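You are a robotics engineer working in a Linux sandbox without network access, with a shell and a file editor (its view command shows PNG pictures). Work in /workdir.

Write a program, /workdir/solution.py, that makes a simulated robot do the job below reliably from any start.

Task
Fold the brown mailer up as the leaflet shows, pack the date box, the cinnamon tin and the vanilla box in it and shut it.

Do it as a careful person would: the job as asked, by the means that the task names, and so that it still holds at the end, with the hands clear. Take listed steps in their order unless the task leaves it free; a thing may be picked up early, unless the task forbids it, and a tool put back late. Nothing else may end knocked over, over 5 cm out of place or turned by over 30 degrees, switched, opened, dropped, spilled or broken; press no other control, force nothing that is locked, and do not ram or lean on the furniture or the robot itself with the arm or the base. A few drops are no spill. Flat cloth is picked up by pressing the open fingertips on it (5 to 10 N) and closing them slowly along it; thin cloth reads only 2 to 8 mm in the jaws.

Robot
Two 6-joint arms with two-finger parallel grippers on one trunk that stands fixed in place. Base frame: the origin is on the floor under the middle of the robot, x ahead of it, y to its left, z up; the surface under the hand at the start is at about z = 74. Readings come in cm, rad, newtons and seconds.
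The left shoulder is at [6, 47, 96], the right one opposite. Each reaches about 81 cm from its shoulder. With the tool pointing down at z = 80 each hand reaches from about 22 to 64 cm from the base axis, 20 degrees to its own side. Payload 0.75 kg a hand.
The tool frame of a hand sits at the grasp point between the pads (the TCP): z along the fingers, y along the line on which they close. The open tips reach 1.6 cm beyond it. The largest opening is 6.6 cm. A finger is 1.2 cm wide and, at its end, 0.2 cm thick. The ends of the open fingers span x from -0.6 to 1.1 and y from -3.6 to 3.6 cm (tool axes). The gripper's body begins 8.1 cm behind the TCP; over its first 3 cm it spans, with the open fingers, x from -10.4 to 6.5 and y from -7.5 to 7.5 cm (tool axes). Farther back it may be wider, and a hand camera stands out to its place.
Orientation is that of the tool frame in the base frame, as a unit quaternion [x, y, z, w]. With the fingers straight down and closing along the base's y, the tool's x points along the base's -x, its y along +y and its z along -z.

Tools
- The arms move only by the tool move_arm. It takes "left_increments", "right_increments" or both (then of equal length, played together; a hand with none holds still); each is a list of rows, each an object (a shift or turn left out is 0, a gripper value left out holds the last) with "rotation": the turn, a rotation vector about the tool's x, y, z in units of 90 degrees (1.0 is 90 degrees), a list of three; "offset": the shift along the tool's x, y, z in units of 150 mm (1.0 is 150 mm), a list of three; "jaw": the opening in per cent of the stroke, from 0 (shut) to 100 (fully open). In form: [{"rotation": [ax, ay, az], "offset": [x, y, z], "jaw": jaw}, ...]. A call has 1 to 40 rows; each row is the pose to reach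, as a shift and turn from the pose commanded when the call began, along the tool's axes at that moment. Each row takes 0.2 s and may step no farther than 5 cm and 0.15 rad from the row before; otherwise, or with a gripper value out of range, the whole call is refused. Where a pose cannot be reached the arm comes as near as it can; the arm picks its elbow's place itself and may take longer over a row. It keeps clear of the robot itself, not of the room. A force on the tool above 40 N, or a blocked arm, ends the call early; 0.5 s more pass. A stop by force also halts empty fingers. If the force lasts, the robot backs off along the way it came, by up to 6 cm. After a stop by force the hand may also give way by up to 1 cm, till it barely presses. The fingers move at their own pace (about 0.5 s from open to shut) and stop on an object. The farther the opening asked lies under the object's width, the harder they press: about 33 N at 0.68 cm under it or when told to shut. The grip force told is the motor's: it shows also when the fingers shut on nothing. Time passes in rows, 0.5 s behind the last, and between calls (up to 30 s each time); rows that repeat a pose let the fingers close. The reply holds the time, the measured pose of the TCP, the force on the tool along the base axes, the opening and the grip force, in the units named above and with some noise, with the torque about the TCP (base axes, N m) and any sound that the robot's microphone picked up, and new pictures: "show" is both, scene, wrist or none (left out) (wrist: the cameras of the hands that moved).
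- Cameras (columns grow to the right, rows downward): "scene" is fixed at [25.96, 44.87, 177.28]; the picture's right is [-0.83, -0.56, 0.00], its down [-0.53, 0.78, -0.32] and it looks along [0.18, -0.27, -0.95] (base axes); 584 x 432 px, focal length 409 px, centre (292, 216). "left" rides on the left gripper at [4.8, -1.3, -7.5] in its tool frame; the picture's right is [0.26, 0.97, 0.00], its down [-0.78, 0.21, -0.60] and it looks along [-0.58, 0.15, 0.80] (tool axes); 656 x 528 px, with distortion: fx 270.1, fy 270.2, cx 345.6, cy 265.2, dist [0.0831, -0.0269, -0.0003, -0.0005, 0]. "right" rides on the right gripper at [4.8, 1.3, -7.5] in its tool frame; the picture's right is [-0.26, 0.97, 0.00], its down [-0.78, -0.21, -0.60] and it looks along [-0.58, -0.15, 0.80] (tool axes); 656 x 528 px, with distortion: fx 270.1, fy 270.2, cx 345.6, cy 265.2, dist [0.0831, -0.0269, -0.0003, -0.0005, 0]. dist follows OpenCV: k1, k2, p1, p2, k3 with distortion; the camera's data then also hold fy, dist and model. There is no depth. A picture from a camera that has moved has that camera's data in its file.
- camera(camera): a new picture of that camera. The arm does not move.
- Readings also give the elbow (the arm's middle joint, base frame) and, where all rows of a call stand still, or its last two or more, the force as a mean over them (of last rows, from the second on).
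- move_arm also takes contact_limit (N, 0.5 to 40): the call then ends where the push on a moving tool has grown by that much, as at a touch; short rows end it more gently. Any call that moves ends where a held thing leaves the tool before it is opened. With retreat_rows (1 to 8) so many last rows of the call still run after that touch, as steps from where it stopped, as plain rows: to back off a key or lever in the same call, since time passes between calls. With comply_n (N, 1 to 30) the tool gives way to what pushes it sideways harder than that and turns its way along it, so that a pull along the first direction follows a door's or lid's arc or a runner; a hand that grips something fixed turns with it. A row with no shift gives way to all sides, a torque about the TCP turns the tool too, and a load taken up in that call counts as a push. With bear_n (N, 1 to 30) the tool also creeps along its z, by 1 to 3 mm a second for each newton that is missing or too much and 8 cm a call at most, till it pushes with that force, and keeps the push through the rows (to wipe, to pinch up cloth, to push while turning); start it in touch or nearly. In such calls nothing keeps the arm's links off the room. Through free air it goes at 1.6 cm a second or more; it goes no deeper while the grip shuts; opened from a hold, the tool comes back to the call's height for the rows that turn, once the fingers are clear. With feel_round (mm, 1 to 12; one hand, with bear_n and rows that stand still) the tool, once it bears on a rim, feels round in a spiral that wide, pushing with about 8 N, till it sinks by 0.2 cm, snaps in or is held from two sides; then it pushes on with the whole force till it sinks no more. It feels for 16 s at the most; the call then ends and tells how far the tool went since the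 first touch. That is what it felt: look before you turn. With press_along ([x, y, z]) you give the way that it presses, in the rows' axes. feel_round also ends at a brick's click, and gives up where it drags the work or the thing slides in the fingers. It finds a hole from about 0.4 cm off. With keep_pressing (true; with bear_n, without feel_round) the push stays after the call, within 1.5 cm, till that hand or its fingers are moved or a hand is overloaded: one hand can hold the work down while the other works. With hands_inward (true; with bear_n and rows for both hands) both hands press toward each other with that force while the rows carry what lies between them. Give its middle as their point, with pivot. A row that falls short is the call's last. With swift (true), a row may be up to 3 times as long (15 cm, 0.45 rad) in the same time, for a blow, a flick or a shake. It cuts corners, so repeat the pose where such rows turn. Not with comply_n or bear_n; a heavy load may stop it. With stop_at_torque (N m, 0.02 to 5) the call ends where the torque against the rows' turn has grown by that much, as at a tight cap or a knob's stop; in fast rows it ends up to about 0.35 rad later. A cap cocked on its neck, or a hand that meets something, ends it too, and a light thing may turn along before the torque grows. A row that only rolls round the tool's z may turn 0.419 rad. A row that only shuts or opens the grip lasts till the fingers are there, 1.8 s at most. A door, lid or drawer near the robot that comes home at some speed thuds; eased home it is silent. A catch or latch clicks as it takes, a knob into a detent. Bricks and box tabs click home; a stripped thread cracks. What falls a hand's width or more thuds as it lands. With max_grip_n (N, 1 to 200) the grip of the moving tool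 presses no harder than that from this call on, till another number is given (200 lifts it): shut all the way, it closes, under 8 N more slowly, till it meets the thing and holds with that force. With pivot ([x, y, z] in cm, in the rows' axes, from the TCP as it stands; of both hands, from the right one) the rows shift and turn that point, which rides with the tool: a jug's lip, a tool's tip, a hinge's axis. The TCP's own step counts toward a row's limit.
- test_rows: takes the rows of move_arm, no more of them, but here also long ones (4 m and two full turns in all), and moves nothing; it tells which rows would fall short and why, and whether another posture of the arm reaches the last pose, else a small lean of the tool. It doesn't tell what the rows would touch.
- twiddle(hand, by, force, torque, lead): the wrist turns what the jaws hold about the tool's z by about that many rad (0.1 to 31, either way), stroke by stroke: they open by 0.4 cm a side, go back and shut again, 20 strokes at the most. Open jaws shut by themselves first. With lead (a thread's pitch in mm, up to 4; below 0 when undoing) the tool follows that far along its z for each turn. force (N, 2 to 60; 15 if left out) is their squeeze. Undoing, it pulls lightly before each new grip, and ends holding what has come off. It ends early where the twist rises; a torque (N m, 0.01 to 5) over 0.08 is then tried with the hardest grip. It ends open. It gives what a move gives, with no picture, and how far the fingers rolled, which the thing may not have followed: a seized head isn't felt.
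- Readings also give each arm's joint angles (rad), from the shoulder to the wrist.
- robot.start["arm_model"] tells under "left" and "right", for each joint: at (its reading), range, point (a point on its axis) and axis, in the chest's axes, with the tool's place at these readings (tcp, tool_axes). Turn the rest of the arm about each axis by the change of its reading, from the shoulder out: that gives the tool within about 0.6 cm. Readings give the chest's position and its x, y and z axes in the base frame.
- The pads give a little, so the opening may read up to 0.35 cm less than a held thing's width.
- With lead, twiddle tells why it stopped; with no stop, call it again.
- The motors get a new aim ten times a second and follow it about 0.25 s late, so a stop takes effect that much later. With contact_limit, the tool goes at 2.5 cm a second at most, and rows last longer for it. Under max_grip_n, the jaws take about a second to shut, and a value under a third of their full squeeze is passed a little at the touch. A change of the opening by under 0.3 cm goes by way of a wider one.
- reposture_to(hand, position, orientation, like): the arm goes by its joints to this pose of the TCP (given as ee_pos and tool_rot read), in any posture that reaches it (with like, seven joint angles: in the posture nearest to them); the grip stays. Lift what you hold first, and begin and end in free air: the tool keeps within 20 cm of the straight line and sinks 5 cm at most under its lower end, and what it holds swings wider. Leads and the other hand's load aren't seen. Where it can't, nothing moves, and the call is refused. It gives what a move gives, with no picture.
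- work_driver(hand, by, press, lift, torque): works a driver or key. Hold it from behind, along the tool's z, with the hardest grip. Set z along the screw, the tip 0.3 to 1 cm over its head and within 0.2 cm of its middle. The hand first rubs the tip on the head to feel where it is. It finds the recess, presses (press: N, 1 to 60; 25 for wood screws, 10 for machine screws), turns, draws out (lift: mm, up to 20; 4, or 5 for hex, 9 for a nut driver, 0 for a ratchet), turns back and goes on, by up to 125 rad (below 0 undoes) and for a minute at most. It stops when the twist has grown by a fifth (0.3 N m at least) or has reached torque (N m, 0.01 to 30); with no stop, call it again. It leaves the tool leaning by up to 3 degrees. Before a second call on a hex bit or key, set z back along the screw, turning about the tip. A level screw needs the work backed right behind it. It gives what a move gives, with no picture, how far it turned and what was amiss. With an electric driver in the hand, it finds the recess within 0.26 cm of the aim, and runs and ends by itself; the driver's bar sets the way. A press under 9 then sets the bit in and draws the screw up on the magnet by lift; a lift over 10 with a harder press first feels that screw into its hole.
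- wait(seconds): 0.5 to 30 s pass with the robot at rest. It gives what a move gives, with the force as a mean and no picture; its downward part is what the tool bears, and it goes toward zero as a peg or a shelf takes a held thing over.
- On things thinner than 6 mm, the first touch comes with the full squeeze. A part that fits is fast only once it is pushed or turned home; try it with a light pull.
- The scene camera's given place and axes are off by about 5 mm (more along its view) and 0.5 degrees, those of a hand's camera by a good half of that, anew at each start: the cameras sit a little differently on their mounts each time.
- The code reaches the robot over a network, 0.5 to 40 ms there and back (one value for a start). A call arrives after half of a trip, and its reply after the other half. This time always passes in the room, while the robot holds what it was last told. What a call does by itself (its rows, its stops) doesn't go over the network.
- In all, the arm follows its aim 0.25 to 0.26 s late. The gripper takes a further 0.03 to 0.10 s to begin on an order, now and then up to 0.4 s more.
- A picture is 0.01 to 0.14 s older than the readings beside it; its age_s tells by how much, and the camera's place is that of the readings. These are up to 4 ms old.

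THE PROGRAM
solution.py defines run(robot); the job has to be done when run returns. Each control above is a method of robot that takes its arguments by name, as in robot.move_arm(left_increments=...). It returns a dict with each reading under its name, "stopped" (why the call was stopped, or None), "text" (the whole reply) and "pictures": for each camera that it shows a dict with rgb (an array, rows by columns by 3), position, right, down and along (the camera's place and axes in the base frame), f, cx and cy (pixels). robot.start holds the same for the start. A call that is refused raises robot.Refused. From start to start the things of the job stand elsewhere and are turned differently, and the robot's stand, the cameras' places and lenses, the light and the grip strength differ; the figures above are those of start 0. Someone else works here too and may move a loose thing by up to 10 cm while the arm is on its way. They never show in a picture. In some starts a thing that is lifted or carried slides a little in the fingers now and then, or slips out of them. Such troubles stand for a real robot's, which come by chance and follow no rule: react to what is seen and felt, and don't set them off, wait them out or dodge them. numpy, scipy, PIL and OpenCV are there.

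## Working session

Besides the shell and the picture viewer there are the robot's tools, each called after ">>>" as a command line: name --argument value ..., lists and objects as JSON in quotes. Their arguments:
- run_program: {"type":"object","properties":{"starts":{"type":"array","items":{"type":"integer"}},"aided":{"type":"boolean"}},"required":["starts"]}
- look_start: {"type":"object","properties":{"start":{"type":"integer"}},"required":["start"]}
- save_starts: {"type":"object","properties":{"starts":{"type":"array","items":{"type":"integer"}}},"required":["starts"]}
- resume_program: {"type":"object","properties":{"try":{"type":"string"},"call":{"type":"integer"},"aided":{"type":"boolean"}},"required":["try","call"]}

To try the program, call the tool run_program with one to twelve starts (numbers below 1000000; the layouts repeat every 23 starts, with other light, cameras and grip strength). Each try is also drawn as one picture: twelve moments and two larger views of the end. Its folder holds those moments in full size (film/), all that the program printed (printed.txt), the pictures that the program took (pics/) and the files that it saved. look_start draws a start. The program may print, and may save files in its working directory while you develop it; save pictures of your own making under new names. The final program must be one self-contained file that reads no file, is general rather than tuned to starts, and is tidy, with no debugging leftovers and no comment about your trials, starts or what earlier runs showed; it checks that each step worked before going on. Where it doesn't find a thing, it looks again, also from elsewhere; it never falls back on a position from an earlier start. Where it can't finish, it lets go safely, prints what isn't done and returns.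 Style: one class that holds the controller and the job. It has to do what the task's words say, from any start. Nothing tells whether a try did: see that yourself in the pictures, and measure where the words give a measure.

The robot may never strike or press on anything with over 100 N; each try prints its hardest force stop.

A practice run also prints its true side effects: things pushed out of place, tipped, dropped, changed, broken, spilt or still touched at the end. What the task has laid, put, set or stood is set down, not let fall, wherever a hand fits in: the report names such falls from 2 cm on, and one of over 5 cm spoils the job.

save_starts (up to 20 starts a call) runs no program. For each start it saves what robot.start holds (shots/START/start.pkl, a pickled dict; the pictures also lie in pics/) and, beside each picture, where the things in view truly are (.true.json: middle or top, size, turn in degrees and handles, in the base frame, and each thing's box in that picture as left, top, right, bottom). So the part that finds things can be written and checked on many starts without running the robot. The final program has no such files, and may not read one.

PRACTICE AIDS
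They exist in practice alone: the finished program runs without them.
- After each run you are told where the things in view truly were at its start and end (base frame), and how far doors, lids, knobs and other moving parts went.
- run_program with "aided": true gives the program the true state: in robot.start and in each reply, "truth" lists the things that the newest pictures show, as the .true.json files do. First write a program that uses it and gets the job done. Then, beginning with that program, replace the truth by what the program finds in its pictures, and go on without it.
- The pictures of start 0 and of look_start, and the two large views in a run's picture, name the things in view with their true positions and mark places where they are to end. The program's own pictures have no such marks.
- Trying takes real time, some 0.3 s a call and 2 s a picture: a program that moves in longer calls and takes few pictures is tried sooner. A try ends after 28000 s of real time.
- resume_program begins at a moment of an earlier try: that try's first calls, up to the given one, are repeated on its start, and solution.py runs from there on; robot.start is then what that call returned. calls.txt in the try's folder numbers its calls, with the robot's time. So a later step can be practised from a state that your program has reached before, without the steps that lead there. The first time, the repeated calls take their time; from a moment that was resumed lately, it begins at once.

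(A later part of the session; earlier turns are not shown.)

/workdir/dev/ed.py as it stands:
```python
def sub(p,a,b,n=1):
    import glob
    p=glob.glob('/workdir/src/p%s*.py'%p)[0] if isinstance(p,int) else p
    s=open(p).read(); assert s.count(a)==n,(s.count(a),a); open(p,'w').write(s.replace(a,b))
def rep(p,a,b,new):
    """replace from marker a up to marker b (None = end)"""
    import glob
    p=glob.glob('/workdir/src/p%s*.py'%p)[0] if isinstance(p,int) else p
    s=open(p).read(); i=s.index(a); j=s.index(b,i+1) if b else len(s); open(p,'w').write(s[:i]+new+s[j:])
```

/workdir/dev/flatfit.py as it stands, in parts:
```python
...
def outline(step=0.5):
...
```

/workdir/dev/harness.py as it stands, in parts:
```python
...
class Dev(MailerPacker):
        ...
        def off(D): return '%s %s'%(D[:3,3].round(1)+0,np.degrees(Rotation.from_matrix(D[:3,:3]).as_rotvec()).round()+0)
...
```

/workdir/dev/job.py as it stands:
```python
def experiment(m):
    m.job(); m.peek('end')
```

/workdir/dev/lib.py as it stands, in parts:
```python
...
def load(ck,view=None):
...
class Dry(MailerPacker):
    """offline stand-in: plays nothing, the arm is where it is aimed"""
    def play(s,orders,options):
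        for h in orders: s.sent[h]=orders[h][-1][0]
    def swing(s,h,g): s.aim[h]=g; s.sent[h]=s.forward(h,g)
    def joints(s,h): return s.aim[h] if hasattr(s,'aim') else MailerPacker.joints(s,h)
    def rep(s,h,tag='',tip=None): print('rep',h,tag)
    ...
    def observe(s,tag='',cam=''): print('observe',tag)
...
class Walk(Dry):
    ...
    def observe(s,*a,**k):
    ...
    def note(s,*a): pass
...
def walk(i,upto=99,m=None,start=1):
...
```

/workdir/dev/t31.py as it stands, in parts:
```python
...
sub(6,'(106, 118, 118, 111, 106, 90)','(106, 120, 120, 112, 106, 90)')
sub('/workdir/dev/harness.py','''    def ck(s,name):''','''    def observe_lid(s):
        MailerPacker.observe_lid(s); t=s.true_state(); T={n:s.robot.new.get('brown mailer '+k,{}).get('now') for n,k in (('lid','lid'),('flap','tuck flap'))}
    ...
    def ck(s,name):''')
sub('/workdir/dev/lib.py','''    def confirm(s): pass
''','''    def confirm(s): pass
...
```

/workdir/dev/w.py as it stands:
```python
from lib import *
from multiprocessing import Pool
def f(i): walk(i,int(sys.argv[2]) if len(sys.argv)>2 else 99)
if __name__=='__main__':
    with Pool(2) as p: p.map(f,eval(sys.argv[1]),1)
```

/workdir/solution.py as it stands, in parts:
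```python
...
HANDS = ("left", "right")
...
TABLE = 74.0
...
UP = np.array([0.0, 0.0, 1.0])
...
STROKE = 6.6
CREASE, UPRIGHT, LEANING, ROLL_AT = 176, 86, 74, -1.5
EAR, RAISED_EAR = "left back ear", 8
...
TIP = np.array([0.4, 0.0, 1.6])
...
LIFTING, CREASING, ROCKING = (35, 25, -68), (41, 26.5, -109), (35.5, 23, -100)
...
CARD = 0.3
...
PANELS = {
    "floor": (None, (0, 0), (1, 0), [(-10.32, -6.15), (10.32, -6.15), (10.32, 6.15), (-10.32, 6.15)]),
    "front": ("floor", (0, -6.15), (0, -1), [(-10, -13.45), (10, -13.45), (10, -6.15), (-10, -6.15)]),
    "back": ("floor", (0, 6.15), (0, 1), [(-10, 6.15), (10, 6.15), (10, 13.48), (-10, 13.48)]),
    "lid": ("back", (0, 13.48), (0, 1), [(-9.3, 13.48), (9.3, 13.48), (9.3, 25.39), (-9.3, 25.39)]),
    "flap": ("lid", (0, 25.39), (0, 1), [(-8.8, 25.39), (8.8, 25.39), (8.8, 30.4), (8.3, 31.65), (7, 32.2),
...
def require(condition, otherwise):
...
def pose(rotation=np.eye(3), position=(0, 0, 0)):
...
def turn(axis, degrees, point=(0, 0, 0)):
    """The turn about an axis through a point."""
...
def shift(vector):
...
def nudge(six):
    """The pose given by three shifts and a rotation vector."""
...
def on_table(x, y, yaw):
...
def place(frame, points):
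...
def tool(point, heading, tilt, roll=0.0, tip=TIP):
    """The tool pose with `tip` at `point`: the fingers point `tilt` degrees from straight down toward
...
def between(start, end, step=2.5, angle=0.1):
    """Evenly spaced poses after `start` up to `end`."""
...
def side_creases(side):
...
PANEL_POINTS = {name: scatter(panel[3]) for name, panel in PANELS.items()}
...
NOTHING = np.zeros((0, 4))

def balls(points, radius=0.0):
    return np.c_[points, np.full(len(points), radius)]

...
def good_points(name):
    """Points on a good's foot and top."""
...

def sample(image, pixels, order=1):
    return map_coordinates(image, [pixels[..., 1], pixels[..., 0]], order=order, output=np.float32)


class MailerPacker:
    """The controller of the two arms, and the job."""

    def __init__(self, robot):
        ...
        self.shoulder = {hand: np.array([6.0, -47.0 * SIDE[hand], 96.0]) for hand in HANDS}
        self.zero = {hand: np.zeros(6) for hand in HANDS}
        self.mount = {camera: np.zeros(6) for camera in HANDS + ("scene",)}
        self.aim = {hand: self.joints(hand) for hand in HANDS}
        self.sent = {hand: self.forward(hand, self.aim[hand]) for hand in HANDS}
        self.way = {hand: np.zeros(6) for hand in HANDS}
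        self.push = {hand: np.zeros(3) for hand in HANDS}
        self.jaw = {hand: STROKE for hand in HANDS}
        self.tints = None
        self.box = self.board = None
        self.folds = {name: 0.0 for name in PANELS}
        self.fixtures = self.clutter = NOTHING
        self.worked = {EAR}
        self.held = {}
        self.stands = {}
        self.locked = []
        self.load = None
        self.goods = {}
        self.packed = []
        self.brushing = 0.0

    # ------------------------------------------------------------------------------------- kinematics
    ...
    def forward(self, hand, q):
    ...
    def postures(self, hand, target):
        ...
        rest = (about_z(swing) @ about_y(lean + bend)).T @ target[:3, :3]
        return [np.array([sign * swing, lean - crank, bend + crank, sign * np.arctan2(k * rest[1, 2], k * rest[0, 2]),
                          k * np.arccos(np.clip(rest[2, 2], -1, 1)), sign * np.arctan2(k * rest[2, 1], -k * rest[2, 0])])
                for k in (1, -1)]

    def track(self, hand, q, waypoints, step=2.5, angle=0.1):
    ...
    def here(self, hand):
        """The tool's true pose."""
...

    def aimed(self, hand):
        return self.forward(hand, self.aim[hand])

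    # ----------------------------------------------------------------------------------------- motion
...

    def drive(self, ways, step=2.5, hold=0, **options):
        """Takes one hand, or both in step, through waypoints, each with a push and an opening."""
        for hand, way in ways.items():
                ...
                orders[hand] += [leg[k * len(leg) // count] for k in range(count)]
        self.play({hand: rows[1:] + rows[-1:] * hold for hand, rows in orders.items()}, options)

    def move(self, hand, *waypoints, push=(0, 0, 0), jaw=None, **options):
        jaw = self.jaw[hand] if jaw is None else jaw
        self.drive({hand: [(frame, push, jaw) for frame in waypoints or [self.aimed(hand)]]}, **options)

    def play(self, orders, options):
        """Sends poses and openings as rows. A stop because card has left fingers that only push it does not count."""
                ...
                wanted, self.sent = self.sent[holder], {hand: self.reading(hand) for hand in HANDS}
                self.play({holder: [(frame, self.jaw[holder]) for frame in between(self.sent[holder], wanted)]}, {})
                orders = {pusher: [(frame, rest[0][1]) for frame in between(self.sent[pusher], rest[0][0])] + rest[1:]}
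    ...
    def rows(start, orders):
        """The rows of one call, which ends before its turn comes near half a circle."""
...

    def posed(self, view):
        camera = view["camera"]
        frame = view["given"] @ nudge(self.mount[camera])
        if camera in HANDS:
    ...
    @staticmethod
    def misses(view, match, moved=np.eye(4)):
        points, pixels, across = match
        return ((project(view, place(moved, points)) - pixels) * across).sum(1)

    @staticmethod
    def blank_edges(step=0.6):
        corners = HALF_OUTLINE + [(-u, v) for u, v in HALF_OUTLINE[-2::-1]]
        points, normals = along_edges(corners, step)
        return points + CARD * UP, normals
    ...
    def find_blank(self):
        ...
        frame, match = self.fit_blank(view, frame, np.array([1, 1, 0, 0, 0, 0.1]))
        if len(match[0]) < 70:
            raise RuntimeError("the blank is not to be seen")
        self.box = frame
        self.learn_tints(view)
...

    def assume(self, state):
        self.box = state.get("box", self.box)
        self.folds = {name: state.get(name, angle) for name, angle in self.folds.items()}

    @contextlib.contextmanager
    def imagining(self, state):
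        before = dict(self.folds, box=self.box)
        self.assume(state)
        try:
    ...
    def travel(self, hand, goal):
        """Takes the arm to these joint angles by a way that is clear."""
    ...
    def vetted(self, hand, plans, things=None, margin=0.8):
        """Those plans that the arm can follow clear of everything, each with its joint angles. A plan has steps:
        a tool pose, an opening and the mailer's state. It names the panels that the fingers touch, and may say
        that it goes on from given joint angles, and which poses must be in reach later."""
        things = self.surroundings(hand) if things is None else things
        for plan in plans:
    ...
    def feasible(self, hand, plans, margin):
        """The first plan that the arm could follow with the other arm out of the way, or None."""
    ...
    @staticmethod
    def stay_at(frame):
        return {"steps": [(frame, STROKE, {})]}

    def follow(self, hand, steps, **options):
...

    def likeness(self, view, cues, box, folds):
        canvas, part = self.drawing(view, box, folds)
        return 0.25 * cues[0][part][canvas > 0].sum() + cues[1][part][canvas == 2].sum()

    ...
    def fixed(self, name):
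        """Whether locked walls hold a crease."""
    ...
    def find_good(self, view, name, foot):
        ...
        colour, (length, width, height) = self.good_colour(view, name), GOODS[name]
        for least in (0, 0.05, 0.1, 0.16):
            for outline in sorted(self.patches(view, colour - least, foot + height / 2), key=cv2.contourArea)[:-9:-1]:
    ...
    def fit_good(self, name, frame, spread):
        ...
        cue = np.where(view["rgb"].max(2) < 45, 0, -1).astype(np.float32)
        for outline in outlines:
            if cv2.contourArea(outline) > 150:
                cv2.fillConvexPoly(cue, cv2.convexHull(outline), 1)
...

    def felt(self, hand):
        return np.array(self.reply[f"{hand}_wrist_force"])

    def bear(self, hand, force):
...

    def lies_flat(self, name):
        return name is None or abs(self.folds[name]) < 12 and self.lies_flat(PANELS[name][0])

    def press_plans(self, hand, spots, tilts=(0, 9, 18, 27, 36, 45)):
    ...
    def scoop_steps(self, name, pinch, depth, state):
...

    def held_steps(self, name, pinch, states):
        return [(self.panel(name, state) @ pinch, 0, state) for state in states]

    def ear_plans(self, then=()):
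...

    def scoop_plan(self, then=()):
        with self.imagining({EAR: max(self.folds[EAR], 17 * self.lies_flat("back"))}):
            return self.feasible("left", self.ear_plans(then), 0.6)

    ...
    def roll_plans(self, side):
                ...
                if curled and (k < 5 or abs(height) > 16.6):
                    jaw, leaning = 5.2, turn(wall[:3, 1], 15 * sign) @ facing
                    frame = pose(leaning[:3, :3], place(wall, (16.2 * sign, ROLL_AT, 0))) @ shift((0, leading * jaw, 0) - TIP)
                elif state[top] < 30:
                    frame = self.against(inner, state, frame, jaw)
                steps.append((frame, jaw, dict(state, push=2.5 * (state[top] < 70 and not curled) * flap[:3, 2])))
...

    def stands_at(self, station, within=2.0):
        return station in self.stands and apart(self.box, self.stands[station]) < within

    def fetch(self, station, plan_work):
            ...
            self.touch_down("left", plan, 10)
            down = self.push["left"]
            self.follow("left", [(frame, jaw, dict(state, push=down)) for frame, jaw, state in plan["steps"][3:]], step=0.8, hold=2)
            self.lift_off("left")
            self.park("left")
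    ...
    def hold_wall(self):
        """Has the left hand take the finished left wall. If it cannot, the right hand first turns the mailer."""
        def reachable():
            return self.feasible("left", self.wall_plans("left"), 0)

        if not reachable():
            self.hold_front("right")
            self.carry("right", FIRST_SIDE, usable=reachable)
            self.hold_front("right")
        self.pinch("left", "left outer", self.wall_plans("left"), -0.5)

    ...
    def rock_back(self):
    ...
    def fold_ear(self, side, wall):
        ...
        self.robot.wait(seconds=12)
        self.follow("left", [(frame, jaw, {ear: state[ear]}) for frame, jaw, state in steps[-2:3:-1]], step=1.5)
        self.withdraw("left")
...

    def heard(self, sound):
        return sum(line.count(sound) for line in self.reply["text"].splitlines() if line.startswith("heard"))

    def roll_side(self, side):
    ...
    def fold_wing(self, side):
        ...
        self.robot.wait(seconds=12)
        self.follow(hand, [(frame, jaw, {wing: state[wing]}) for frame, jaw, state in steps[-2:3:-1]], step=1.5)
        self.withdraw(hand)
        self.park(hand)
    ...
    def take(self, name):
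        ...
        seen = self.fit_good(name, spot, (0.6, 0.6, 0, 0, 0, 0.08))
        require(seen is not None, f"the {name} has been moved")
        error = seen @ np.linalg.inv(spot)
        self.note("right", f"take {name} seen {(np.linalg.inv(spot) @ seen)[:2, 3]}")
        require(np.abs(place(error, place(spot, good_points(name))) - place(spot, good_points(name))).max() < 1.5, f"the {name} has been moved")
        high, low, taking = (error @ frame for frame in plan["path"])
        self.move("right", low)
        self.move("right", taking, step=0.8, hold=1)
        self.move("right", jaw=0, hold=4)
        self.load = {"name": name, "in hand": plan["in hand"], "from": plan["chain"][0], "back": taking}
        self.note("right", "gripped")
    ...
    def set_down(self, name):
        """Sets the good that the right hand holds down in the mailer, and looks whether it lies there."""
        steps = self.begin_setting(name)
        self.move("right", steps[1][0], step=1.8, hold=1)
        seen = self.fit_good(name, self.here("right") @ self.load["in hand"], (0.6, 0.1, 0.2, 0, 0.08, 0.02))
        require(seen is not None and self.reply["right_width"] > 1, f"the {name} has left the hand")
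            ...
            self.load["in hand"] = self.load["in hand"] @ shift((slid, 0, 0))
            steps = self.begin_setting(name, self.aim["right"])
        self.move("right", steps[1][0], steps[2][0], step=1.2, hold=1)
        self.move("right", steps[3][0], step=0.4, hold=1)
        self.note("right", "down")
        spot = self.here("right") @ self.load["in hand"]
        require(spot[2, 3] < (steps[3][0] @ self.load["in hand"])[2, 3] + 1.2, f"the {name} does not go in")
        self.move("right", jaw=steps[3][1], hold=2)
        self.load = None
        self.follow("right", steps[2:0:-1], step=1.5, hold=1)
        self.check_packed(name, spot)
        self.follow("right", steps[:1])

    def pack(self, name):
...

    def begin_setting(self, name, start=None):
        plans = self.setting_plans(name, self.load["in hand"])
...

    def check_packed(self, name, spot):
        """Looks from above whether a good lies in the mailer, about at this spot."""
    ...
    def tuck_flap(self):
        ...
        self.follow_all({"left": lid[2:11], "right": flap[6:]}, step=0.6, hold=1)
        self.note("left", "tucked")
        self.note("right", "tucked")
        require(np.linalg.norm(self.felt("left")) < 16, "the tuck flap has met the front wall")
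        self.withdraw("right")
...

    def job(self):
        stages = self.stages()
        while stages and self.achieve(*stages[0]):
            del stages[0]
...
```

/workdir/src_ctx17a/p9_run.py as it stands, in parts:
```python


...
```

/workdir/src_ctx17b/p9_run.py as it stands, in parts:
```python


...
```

```bash
cd /workdir; python3 - <<'E'
import sys; sys.path.insert(0,'dev')
from ed import *
sub(4,'for least in (0, 0.05, 0.1, 0.16):','for least in (0, 0.05, 0.1, 0.16, -0.04):')
E
cp -r src src_ctx18a; cat dev/build.py; python3 dev/build.py final; awk 'length>120{print FILENAME":"FNR": "$0}' src/p*.py | cut -c1-230; python3 -m pyflakes solution.py 2>&1 | head; wc solution.py
```

```text
import sys,glob,pickle,base64,zlib,os
# usage: build.py experiment.py [checkpoint.pkl]   |   build.py final
os.chdir('/workdir')
src=''.join(open(f).read() for f in sorted(glob.glob('src/p[0-8]*.py')))
if sys.argv[1]=='final': out=''.join(l for l in src.splitlines(True) if 'self.note(' not in l)+open('src/p9_run.py').read()
else:
    ck=''
    if len(sys.argv)>2:
        b=open(sys.argv[2],'rb').read(); ck=base64.b64encode(zlib.compress(b)).decode(); print('resume: try',os.path.dirname(sys.argv[2]),'call',pickle.loads(b)[0])
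    out=src+open('dev/harness.py').read()+open(sys.argv[1]).read()+'\nCK=%r\n'%ck
compile(out,'solution.py','exec'); open('solution.py','w').write(out)
src/p1_arm.py:60:                           k * np.arccos(np.clip(rest[2, 2], -1, 1)), sign * np.arctan2(k * rest[2, 1], -k * rest[2, 0])])
src/p1_arm.py:137:             self.reply = self.robot.move_arm(**{f"{hand}_increments": part[:count] for hand, part in rows.items()}, **options)
src/p3_way.py:20:         return balls(np.vstack([place(box @ frames[name], PANEL_POINTS[name]) for name in names]), CARD / 2 - self.brushing)
src/p3_way.py:201:         require(np.abs(place(self.box, PANEL_POINTS["lid"]) - place(before, PANEL_POINTS["lid"])).max() < 0.5, "the blank has been moved")
src/p4_track.py:53:         names = [name for name in PANELS if name in creases or name == "back" and not (self.lies_flat(name) or self.fixed(name))]
src/p4_track.py:63:             box = shift((*values[:2], 0)) @ start @ turn(UP, values[2]) @ nudge(np.r_[0, 0, 0, np.radians(values[3:5]), 0])
src/p4_track.py:113:         shapes = [*itertools.product(range(39, 64, 3), range(0, 121, 6)), *itertools.product((87, 90, 93), range(132, 187, 6))]
src/p4_track.py:114:         states = ({**seen, **dict(zip(side_creases(side), (outer, 0.45 * curl, 0.55 * curl)))} for outer, curl in shapes)
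src/p4_track.py:147:         return [np.float32(outline[:, 0] * cell + low) for outline in cv2.findContours(mask, cv2.RETR_EXTERNAL, cv2.CHAIN_APPROX_NONE)[0]]
src/p4_track.py:172:                     return shift((foot - TABLE) * UP) @ on_table(*middle, np.radians(angle + 90 * (sides[1] > sides[0])))
src/p4_track.py:180:         outlines = cv2.findContours(cv2.morphologyEx(mask, cv2.MORPH_OPEN, np.ones((3, 3))), cv2.RETR_EXTERNAL, cv2.CHAIN_APPROX_SIMPLE)[0]
src/p5_fold.py:42:             yield {"steps": [(tool(point + height * UP, heading, tilt, roll, corner), STROKE, {}) for height in (6, 1, 0)],
src/p5_fold.py:148:             steps = self.scoop_steps(EAR, first, 2.9, {EAR: angle}) + self.scoop_steps(EAR, pinch, 2.9, {EAR: angle})[-1:]
src/p6_work.py:14:         return [name] + [other for other, (parent, *_) in PANELS.items() if parent == name and abs(self.folds[other]) < 30
src/p6_work.py:34:             course = [np.interp(np.linspace(0, 1, len(states)), np.linspace(0, 1, len(part)), part) for part in zip(*course)]
src/p6_work.py:37:             steps = [(self.against(name, state, frame @ shift(-TIP), jaw), jaw, state) for frame, state in zip(frames, states)]
src/p6_work.py:81:                     frame = pose(leaning[:3, :3], place(wall, (16.2 * sign, ROLL_AT, 0))) @ shift((0, leading * jaw, 0) - TIP)
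src/p6_work.py:94:         return turn(self.box[:3, 1], sign * lean, foot) @ pose(upright[:3, :3], foot) @ shift((0, inward * gap / 2, 0) - TIP)
src/p6_work.py:131:             yield {"steps": [(grip @ shift((0, 0, -back)), jaw, {}) for back, jaw in ((8.5, 4), (4.5, 4), (0, 4), (0, 0))],
src/p6_work.py:142:             spots = [shift((u, v, height)) @ turn((1, 0, 0), 20, (0, -width / 2, 0)) for u in (0, 0.5, -0.5) for v in (0, -0.5, 0.5)]
src/p7_job.py:67:                 parts = np.linspace(0, 1, int(max(np.linalg.norm(way[:2]) / 3, abs(spin) / 0.15, 7 * bool(folds))) + 2)[1:]
src/p7_job.py:68:                 states = [{"box": on_table(*start + part * np.r_[way[:2], spin] + abs(np.sin(np.pi * part)) ** 0.6 * np.r_[bow, 0]),
src/p7_job.py:69:                            **{name: np.interp(part, (0, 1), (self.folds[name], angle)) for name, angle in folds.items()}}
src/p7_job.py:99:             self.follow("left", [(frame, jaw, dict(state, push=down)) for frame, jaw, state in plan["steps"][3:]], step=0.8, hold=2)
src/p7_job.py:107:         spots, headings = ([(-4, -11), (0, -11)], (60, 50, 70)) if hand == "right" else ([(0, -11), (3, -11)], (90, 110, 70))
src/p7_job.py:135:             self.observe(*(name for name in ("front", "back", "right front ear", "right back ear") if not self.fixed(name)))
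src/p7_job.py:206:         self.follow("left", [(frame, jaw, dict(state, push=-3 * UP)) for frame, jaw, state in steps[7::-1]], step=1, hold=1)
src/p7_job.py:267:         return [{"front": angle, "box": box} for angle, box in zip(np.linspace(self.folds["front"], front, 7)[1:], boxes)]
src/p7_job.py:275:         if self.folds["front"] < 30 or abs(self.folds[EAR]) < 30 and not self.feasible("right", self.front_plans(), 0.4):
src/p7_job.py:457:         require(np.abs(place(error, place(spot, good_points(name))) - place(spot, good_points(name))).max() < 1.5, f"the {name} has been moved")
src/p7_job.py:470:             if self.here("right")[2, 3] > self.load["back"][2, 3] + 1 or np.linalg.norm((self.here("right") - self.load["back"])[:2, 3]) > 2:
src/p7_job.py:471:                 self.move("right", shift(max(TABLE + 13 - self.here("right")[2, 3], 0) * UP) @ self.aimed("right"), step=1.5)
src/p7_job.py:519:             plan = next(self.vetted("right", (dict(plan, steps=plan["steps"], **{"from": self.track("right", start, [plan["steps"][0][0]])[-1]}) for plan in plans), margin=-0.2), None)
src/p7_job.py:632:             self.observe(*(name for name in PANELS if name in self.worked and name not in known and not self.fixed(name)))
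python3.13: No module named pyflakes
  2051  13276 114690 solution.py
```

```bash
cd /workdir/dev; cat > p53.py <<'E'
from ed import *
# ---- p1
sub(1,'''        return [np.array([sign * swing, lean - crank, bend + crank, sign * np.arctan2(k * rest[1, 2], k * rest[0, 2]),
                          k * np.arccos(np.clip(rest[2, 2], -1, 1)), sign * np.arctan2(k * rest[2, 1], -k * rest[2, 0])])
                for k in (1, -1)]
''','''        return [np.array([sign * swing, lean - crank, bend + crank, sign * np.arctan2(k * rest[1, 2], k * rest[0, 2]),
                          k * np.arccos(np.clip(rest[2, 2], -1, 1)),
                          sign * np.arctan2(k * rest[2, 1], -k * rest[2, 0])]) for k in (1, -1)]
''')
sub(1,'''            self.reply = self.robot.move_arm(**{f"{hand}_increments": part[:count] for hand, part in rows.items()}, **options)
''','''            increments = {f"{hand}_increments": part[:count] for hand, part in rows.items()}
            self.reply = self.robot.move_arm(**increments)
''')
sub(1,'def play(self, orders, options):','def play(self, orders):')
sub(1,'between(self.sent[holder], wanted)]}, {})','between(self.sent[holder], wanted)]})')
sub(1,'def drive(self, ways, step=2.5, hold=0, **options):','def drive(self, ways, step=2.5, hold=0):')
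sub(1,'''        """Takes one hand, or both in step, through waypoints, each with a push and an opening."""''','''        """Takes one hand, or both in step, through waypoints, each with a push and an opening. Rows are `step` long,
        and the last one is repeated `hold` times."""''')
sub(1,'for hand, rows in orders.items()}, options)','for hand, rows in orders.items()})')
sub(1,'''    def move(self, hand, *waypoints, push=(0, 0, 0), jaw=None, **options):
''','''    def move(self, hand, *waypoints, push=(0, 0, 0), jaw=None, **options):
        """Takes a hand through waypoints; without any, it only changes its push or its opening."""
''')
sub(1,'''    def aimed(self, hand):
''','''    def aimed(self, hand):
        """The pose that the tool is meant to have."""
''')
sub(1,'''        self.zero = {hand: np.zeros(6) for hand in HANDS}
        self.mount = {camera: np.zeros(6) for camera in HANDS + ("scene",)}
        self.aim = {hand: self.joints(hand) for hand in HANDS}
        self.sent = {hand: self.forward(hand, self.aim[hand]) for hand in HANDS}
        self.way = {hand: np.zeros(6) for hand in HANDS}
        self.push = {hand: np.zeros(3) for hand in HANDS}
        self.jaw = {hand: STROKE for hand in HANDS}
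        self.tints = None
        self.box = self.board = None
        self.folds = {name: 0.0 for name in PANELS}
        self.fixtures = self.clutter = NOTHING
        self.worked = {EAR}
        self.held = {}
        self.stands = {}
        self.locked = []
        self.load = None
        self.goods = {}
        self.packed = []
        self.brushing = 0.0
''','''        # Calibration: what the joints' readings and the cameras' given poses are off by.
        self.zero = {hand: np.zeros(6) for hand in HANDS}
        self.mount = {camera: np.zeros(6) for camera in HANDS + ("scene",)}
        # Control: the joint angles aimed at, the pose last commanded, the joints' last way, the push and the opening.
        self.aim = {hand: self.joints(hand) for hand in HANDS}
        self.sent = {hand: self.forward(hand, self.aim[hand]) for hand in HANDS}
        self.way = {hand: np.zeros(6) for hand in HANDS}
        self.push = {hand: np.zeros(3) for hand in HANDS}
        self.jaw = {hand: STROKE for hand in HANDS}
        # The mailer: its colours, its pose, its creases' angles, and how deep (cm) a hand may brush into it.
        self.tints = self.box = None
        self.folds = {name: 0.0 for name in PANELS}
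        self.brushing = 0.0
        # The other things: the board's corners, the goods' poses, and balls that the arms keep off.
        self.board = None
        self.goods = {}
        self.fixtures = self.clutter = NOTHING
        # Progress: creases that have been bent, panels and good in the hands, stations reached, and what is finished.
        self.worked = {EAR}
        self.held = {}
        self.load = None
        self.stands = {}
        self.locked = []
        self.packed = []
''')
# ---- p2
sub(2,'''    def posed(self, view):
''','''    def posed(self, view):
        """A view with its camera's pose as the calibration has it."""
''')
sub(2,'''    def misses(view, match, moved=np.eye(4)):
''','''    def misses(view, match, moved=np.eye(4)):
        """By how many pixels the model's edges miss those that they were matched with."""
''')
sub(2,'''    def blank_edges(step=0.6):
''','''    def blank_edges(step=0.6):
        """Points on the flat blank's outline, and the outward normals there."""
''')
sub(2,'''        if len(match[0]) < 70:
            raise RuntimeError("the blank is not to be seen")
''','''        require(len(match[0]) >= 70, "the blank is not to be seen")
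''')
# ---- p3
sub(3,'''        return balls(np.vstack([place(box @ frames[name], PANEL_POINTS[name]) for name in names]), CARD / 2 - self.brushing)
''','''        points = np.vstack([place(box @ frames[name], PANEL_POINTS[name]) for name in names])
        return balls(points, CARD / 2 - self.brushing)
''')
sub(3,'''        require(np.abs(place(self.box, PANEL_POINTS["lid"]) - place(before, PANEL_POINTS["lid"])).max() < 0.5, "the blank has been moved")
''','''        require(np.abs(place(self.box - before, PANEL_POINTS["lid"])).max() < 0.5, "the blank has been moved")
''')
sub(3,'''    def assume(self, state):
''','''    def assume(self, state):
        """Takes a state as the mailer's present one."""
''')
sub(3,'''    def imagining(self, state):
''','''    def imagining(self, state):
        """Takes a state as the mailer's for a while."""
''')
sub(3,'''        """Those plans that the arm can follow clear of everything, each with its joint angles. A plan has steps:
        a tool pose, an opening and the mailer's state. It names the panels that the fingers touch, and may say
        that it goes on from given joint angles, and which poses must be in reach later."""
''','''        """Those plans that the arm can follow clear of everything, each with its joint angles. A plan has "steps":
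        a tool pose, an opening and the mailer's state. It may name the panels that the fingers "touch" and those
        to "avoid" (else all others), joint angles that it goes on "from", and poses to be in reach "later"."""
''')
sub(3,'''    def stay_at(frame):
''','''    def stay_at(frame):
        """The plan of being at a pose with open fingers."""
''')
# ---- p4
sub(4,'''        names = [name for name in PANELS if name in creases or name == "back" and not (self.lies_flat(name) or self.fixed(name))]
''','''        loose = [] if self.lies_flat("back") or self.fixed("back") else ["back"]
        names = [name for name in PANELS if name in creases or name in loose]
''')
sub(4,'''            box = shift((*values[:2], 0)) @ start @ turn(UP, values[2]) @ nudge(np.r_[0, 0, 0, np.radians(values[3:5]), 0])
''','''            tilt = nudge(np.r_[0, 0, 0, np.radians(values[3:5]), 0])
            box = shift((*values[:2], 0)) @ start @ turn(UP, values[2]) @ tilt
''')
sub(4,'''        shapes = [*itertools.product(range(39, 64, 3), range(0, 121, 6)), *itertools.product((87, 90, 93), range(132, 187, 6))]
        states = ({**seen, **dict(zip(side_creases(side), (outer, 0.45 * curl, 0.55 * curl)))} for outer, curl in shapes)
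''','''        sprung = itertools.product(range(39, 64, 3), range(0, 121, 6))
        standing = itertools.product((87, 90, 93), range(132, 187, 6))
        states = ({**seen, **dict(zip(side_creases(side), (outer, 0.45 * curl, 0.55 * curl)))}
                  for outer, curl in (*sprung, *standing))
''')
sub(4,'''        return [np.float32(outline[:, 0] * cell + low) for outline in cv2.findContours(mask, cv2.RETR_EXTERNAL, cv2.CHAIN_APPROX_NONE)[0]]
''','''        return [np.float32(outline[:, 0] * cell + low) for outline in outlines_of(mask)]
''')
sub(4,'''                    return shift((foot - TABLE) * UP) @ on_table(*middle, np.radians(angle + 90 * (sides[1] > sides[0])))
''','''                    heading = np.radians(angle + 90 * (sides[1] > sides[0]))
                    return shift((foot - TABLE) * UP) @ on_table(*middle, heading)
''')
sub(4,'''        outlines = cv2.findContours(cv2.morphologyEx(mask, cv2.MORPH_OPEN, np.ones((3, 3))), cv2.RETR_EXTERNAL, cv2.CHAIN_APPROX_SIMPLE)[0]
''','')
sub(4,'''        for outline in outlines:
            if cv2.contourArea(outline) > 150:''','''        for outline in outlines_of(cv2.morphologyEx(mask, cv2.MORPH_OPEN, np.ones((3, 3)))):
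            if cv2.contourArea(outline) > 150:''')
sub(4,'''    def likeness(self, view, cues, box, folds):
''','''    def likeness(self, view, cues, box, folds):
        """How well a state of the mailer explains a picture."""
''')
sub(0,'''def sample(image, pixels, order=1):
    return map_coordinates(image, [pixels[..., 1], pixels[..., 0]], order=order, output=np.float32)
''','''def sample(image, pixels, order=1):
    return map_coordinates(image, [pixels[..., 1], pixels[..., 0]], order=order, output=np.float32)


def outlines_of(mask):
    return cv2.findContours(mask, cv2.RETR_EXTERNAL, cv2.CHAIN_APPROX_NONE)[0]
''')
# ---- p5
sub(5,'''            yield {"steps": [(tool(point + height * UP, heading, tilt, roll, corner), STROKE, {}) for height in (6, 1, 0)],
''','''            frames = [tool(point + height * UP, heading, tilt, roll, corner) for height in (6, 1, 0)]
            yield {"steps": [(frame, STROKE, {}) for frame in frames],
''')
sub(5,'''            steps = self.scoop_steps(EAR, first, 2.9, {EAR: angle}) + self.scoop_steps(EAR, pinch, 2.9, {EAR: angle})[-1:]
''','''            steps = self.scoop_steps(EAR, first, 2.9, {EAR: angle})
            steps += self.scoop_steps(EAR, pinch, 2.9, {EAR: angle})[-1:]
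''')
sub(5,'''    def felt(self, hand):
''','''    def felt(self, hand):
        """The force on a tool."""
''')
sub(5,'''    def lies_flat(self, name):
''','''    def lies_flat(self, name):
        """Whether a panel lies on the table."""
''')
sub(5,'''    def held_steps(self, name, pinch, states):
''','''    def held_steps(self, name, pinch, states):
        """The steps that take a panel through states in a given pinch."""
''')
sub(5,'''    def scoop_plan(self, then=()):
''','''    def scoop_plan(self, then=()):
        """A plan for scooping the ear up once it has been ploughed."""
''')
# ---- p6
sub(6,'''        return [name] + [other for other, (parent, *_) in PANELS.items() if parent == name and abs(self.folds[other]) < 30
                         or other == PANELS[name][0] and abs(self.folds[name]) < 30]
''','''        return [name] + [other for other, (parent, *_) in PANELS.items()
                         if parent == name and abs(self.folds[other]) < 30
                         or other == PANELS[name][0] and abs(self.folds[name]) < 30]
''')
sub(6,'''            course = [np.interp(np.linspace(0, 1, len(states)), np.linspace(0, 1, len(part)), part) for part in zip(*course)]
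''','''            along = np.linspace(0, len(course) - 1, len(states))
            course = [np.interp(along, range(len(part)), part) for part in zip(*course)]
''')
sub(6,'''            steps = [(self.against(name, state, frame @ shift(-TIP), jaw), jaw, state) for frame, state in zip(frames, states)]
''','''            steps = [(self.against(name, state, frame @ shift(-TIP), jaw), jaw, state)
                     for frame, state in zip(frames, states)]
''')
sub(6,'''                    jaw, leaning = 5.2, turn(wall[:3, 1], 15 * sign) @ facing
                    frame = pose(leaning[:3, :3], place(wall, (16.2 * sign, ROLL_AT, 0))) @ shift((0, leading * jaw, 0) - TIP)
''','''                    jaw, leaning = 5.2, turn(wall[:3, 1], 15 * sign) @ facing
                    spot = place(wall, (16.2 * sign, ROLL_AT, 0))
                    frame = pose(leaning[:3, :3], spot) @ shift((0, leading * jaw, 0) - TIP)
''')
sub(6,'''        return turn(self.box[:3, 1], sign * lean, foot) @ pose(upright[:3, :3], foot) @ shift((0, inward * gap / 2, 0) - TIP)
''','''        frame = pose(upright[:3, :3], foot) @ shift((0, inward * gap / 2, 0) - TIP)
        return turn(self.box[:3, 1], sign * lean, foot) @ frame
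''')
sub(6,'''            yield {"steps": [(grip @ shift((0, 0, -back)), jaw, {}) for back, jaw in ((8.5, 4), (4.5, 4), (0, 4), (0, 0))],
''','''            yield {"steps": [(grip @ shift((0, 0, -back)), 4, {}) for back in (8.5, 4.5, 0)] + [(grip, 0, {})],
''')
sub(6,'''            spots = [shift((u, v, height)) @ turn((1, 0, 0), 20, (0, -width / 2, 0)) for u in (0, 0.5, -0.5) for v in (0, -0.5, 0.5)]
''','''            leaning = turn((1, 0, 0), 20, (0, -width / 2, 0))
            spots = [shift((u, v, height)) @ leaning for u in (0, 0.5, -0.5) for v in (0, -0.5, 0.5)]
''')
# ---- p7
sub(7,'''                parts = np.linspace(0, 1, int(max(np.linalg.norm(way[:2]) / 3, abs(spin) / 0.15, 7 * bool(folds))) + 2)[1:]
                states = [{"box": on_table(*start + part * np.r_[way[:2], spin] + abs(np.sin(np.pi * part)) ** 0.6 * np.r_[bow, 0]),
                           **{name: np.interp(part, (0, 1), (self.folds[name], angle)) for name, angle in folds.items()}}
                          for part in parts]
''','''                count = int(max(np.linalg.norm(way[:2]) / 3, abs(spin) / 0.15, 7 * bool(folds))) + 1
                states = []
                for part in np.arange(1, count + 1) / count:
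                    spot = start + part * np.r_[way[:2], spin] + abs(np.sin(np.pi * part)) ** 0.6 * np.r_[bow, 0]
                    angles = {name: (1 - part) * self.folds[name] + part * angle for name, angle in folds.items()}
                    states.append(dict(angles, box=on_table(*spot)))
''')
sub(7,'''            down = self.push["left"]
            self.follow("left", [(frame, jaw, dict(state, push=down)) for frame, jaw, state in plan["steps"][3:]], step=0.8, hold=2)
''','''            self.follow("left", pushing(plan["steps"][3:], self.push["left"]), step=0.8, hold=2)
''')
sub(7,'''[(frame, jaw, dict(state, push=-3 * UP)) for frame, jaw, state in steps[7::-1]]''','''pushing(steps[7::-1], -3 * UP)''')
sub(7,'''[(frame, jaw, {ear: state[ear]}) for frame, jaw, state in steps[-2:3:-1]]''','''pushing(steps[-2:3:-1], np.zeros(3))''')
sub(0,'''def balls(points, radius=0.0):
''','''def pushing(steps, force):
    """The steps of a plan with another push."""
    return [(frame, jaw, dict(state, push=force)) for frame, jaw, state in steps]


def balls(points, radius=0.0):
''')
sub(7,'''        self.follow(hand, [(frame, jaw, {wing: state[wing]}) for frame, jaw, state in steps[-2:3:-1]], step=1.5)
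''','''        self.follow(hand, pushing(steps[-2:3:-1], np.zeros(3)), step=1.5)
''')
sub(7,'''        spots, headings = ([(-4, -11), (0, -11)], (60, 50, 70)) if hand == "right" else ([(0, -11), (3, -11)], (90, 110, 70))
        if hand not in self.held:
            self.pinch(hand, "front", self.pinch_plans("front", spots, headings))
''','''        along, headings = ((-4, 0), (60, 50, 70)) if hand == "right" else ((0, 3), (90, 110, 70))
        if hand not in self.held:
            self.pinch(hand, "front", self.pinch_plans("front", [(u, -11) for u in along], headings))
''')
sub(7,'''            self.observe(*(name for name in ("front", "back", "right front ear", "right back ear") if not self.fixed(name)))
''','''            self.observe(*itertools.filterfalse(self.fixed, ("front", "back", "right front ear", "right back ear")))
''')
sub(7,'''        return [{"front": angle, "box": box} for angle, box in zip(np.linspace(self.folds["front"], front, 7)[1:], boxes)]
''','''        angles = np.linspace(self.folds["front"], front, 7)[1:]
        return [{"front": angle, "box": box} for angle, box in zip(angles, boxes)]
''')
sub(7,'''        if self.folds["front"] < 30 or abs(self.folds[EAR]) < 30 and not self.feasible("right", self.front_plans(), 0.4):
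            self.rock_back()
        else:
            self.fetch(ROCKING, lambda: self.feasible("right", self.front_plans(), 0.4))
''','''        def reachable():
            return self.feasible("right", self.front_plans(), 0.4)

        if self.folds["front"] < 30 or abs(self.folds[EAR]) < 30 and not reachable():
            self.rock_back()
        else:
            self.fetch(ROCKING, reachable)
''')
sub(7,'''        require(seen is not None, f"the {name} has been moved")
        error = seen @ np.linalg.inv(spot)
        self.note("right", f"take {name} seen {(np.linalg.inv(spot) @ seen)[:2, 3]}")
        require(np.abs(place(error, place(spot, good_points(name))) - place(spot, good_points(name))).max() < 1.5, f"the {name} has been moved")
        high, low, taking = (error @ frame for frame in plan["path"])
''','''        still = seen is not None and np.abs(place(seen - spot, good_points(name))).max() < 1.5
        require(still, f"the {name} has been moved")
        self.note("right", f"take {name} seen {(np.linalg.inv(spot) @ seen)[:2, 3]}")
        high, low, taking = (seen @ np.linalg.inv(spot) @ frame for frame in plan["path"])
''')
sub(7,'''            if self.here("right")[2, 3] > self.load["back"][2, 3] + 1 or np.linalg.norm((self.here("right") - self.load["back"])[:2, 3]) > 2:
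                self.move("right", shift(max(TABLE + 13 - self.here("right")[2, 3], 0) * UP) @ self.aimed("right"), step=1.5)
''','''            position = self.here("right")[:3, 3]
            way = position - self.load["back"][:3, 3]
            if way[2] > 1 or np.linalg.norm(way[:2]) > 2:
                self.move("right", shift(max(TABLE + 13 - position[2], 0) * UP) @ self.aimed("right"), step=1.5)
''')
rep(7,'    def begin_setting','    def check_packed','')
sub(7,'''        steps = self.begin_setting(name)
        self.move("right", steps[1][0], step=1.8, hold=1)
''','''        plan = next(self.vetted("right", self.setting_plans(name, self.load["in hand"]), margin=0.1), None)
        require(plan, f"the {name} cannot be set down")
        self.travel("right", plan["chain"][0])
        self.move("right", plan["path"][1], step=1.8, hold=1)
''')
sub(7,'''            steps = self.begin_setting(name, self.aim["right"])
        self.move("right", steps[1][0], steps[2][0], step=1.2, hold=1)
        self.move("right", steps[3][0], step=0.4, hold=1)
''','''            plans = ({**other, "from": plan["chain"][0]} for other in self.setting_plans(name, self.load["in hand"]))
            plan = next(self.vetted("right", plans, margin=-0.2), None)
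            require(plan, f"the {name} has slid too far")
        _, over, low, setting = plan["path"]
        self.move("right", over, low, step=1.2, hold=1)
        self.move("right", setting, step=0.4, hold=1)
''')
sub(7,'''(steps[3][0] @ self.load["in hand"])[2, 3] + 1.2, f"the {name} does not go in")
        self.move("right", jaw=steps[3][1], hold=2)
        self.load = None
        self.follow("right", steps[2:0:-1], step=1.5, hold=1)
        self.check_packed(name, spot)
        self.follow("right", steps[:1])
''','''(setting @ self.load["in hand"])[2, 3] + 1.2, f"the {name} does not go in")
        self.move("right", jaw=plan["steps"][-1][1], hold=2)
        self.load = None
        self.move("right", low, over, step=1.5, hold=1)
        self.check_packed(name, spot)
        self.move("right", plan["path"][0])
''')
sub(7,'''self.load = {"name": name,''','''self.load = {"name": name,''')
sub(7,'''            self.observe(*(name for name in PANELS if name in self.worked and name not in known and not self.fixed(name)))
''','''            unknown = [name for name in PANELS if name in self.worked and name not in known and not self.fixed(name)]
            self.observe(*unknown)
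''')
sub(7,'''    def heard(self, sound):
''','''    def heard(self, sound):
        """How often the microphone picked a sound up during the last move."""
''')
sub(7,'''    def stands_at(self, station, within=2.0):
''','''    def stands_at(self, station, within=2.0):
        """Whether the mailer still stands where it was brought for a station."""
''')
sub(7,'''    def job(self):
''','''    def job(self):
        """Goes through the stages, and tells how far it has got."""
''')
sub(7,'''        self.note("left", "tucked")
        self.note("right", "tucked")
''','''        self.note("left", "tucked")
''')
E
python3 p53.py && python3 - <<'E'
import re
s=open('/workdir/dev/harness.py').read()
s=s.replace("def play(s,orders,options):\n        r=MailerPacker.play(s,orders,options)","def play(s,orders):\n        r=MailerPacker.play(s,orders)"); open('/workdir/dev/harness.py','w').write(s)
s=open('/workdir/dev/lib.py').read()
s=s.replace("def play(s,orders,options):","def play(s,orders):"); open('/workdir/dev/lib.py','w').write(s)
E
cd ..; python3 dev/build.py final; awk 'length>120{print FILENAME":"FNR": "$0}' src/p*.py | cut -c1-230; grep -n "contact_limit\|max_grip\|swift\|comply" src/*.py; python3 - <<'E'
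import ast,re
s=open('/workdir/solution.py').read(); t=ast.parse(s)
names=[n.name for n in ast.walk(t) if isinstance(n,ast.FunctionDef)]
names+=[x.id for n in t.body if isinstance(n,ast.Assign) for tg in n.targets for x in ast.walk(tg) if isinstance(x,ast.Name)]
print('unused',[n for n in names if len(re.findall(r'\b'+n+r'\b',s))<2])
for f in ast.walk(t):
    if isinstance(f,ast.FunctionDef):
        st={x.id for x in ast.walk(f) if isinstance(x,ast.Name) and isinstance(x.ctx,ast.Store)}|{a.arg for a in f.args.args}; ld={x.id for x in ast.walk(f) if isinstance(x,ast.Name) and isinstance(x.ctx,ast.Load)}
        u=st-ld-{'_'}
        if u: print(f.name,u)
print('nodoc',[f.name for c in t.body for f in ([c] if isinstance(c,ast.FunctionDef) else c.body if isinstance(c,ast.ClassDef) else []) if isinstance(f,ast.FunctionDef) and not ast.get_docstring(f)])
E
```

```text
unused ['__init__']
nodoc ['require', 'unit', 'pose', 'shift', 'on_table', 'place', 'about_z', 'about_y', 'hinge', 'side_creases', 'balls', 'sample', 'outlines_of', '__init__', 'forward', 'follow', 'report', 'run']
```

```bash
cd /workdir/dev; OMP_NUM_THREADS=1 timeout 500 python3 w.py "[0,4,10,21]"; cd ..; cp -r src src_ctx18b; python3 dev/build.py dev/job.py
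```

```text
 0 (35 30 -91) | (36 28 -106) 2s | (36 29 -96) 6s | (35 18 64) 2s | 4 0s | 5 1s | (33 12 -5) 2s | 7 1s | 8 1s | 9 2s
 4 (31 14 -74) | (36 20 -100) 4s | (38 20 -90) 13s | (35 18 70) 7s | 4 0s | 5 0s | (33 11 -5) 1s | 7 1s | 8 0s | 9 1s
10 (44 27 -57) | (36 23 -100) 7s | (38 23 -90) 5s | (35 18 64) 3s | 4 1s | 5 1s | (33 11 -5) 1s | 7 0s | 8 1s | 9 2s
21 (50 31 6) | (36 26 -106) 3s | (38 27 -90) 5s | (35 18 64) 2s | 4 0s | 5 1s | (33 11 -5) 1s | 7 1s | 8 1s | 9 2s
```

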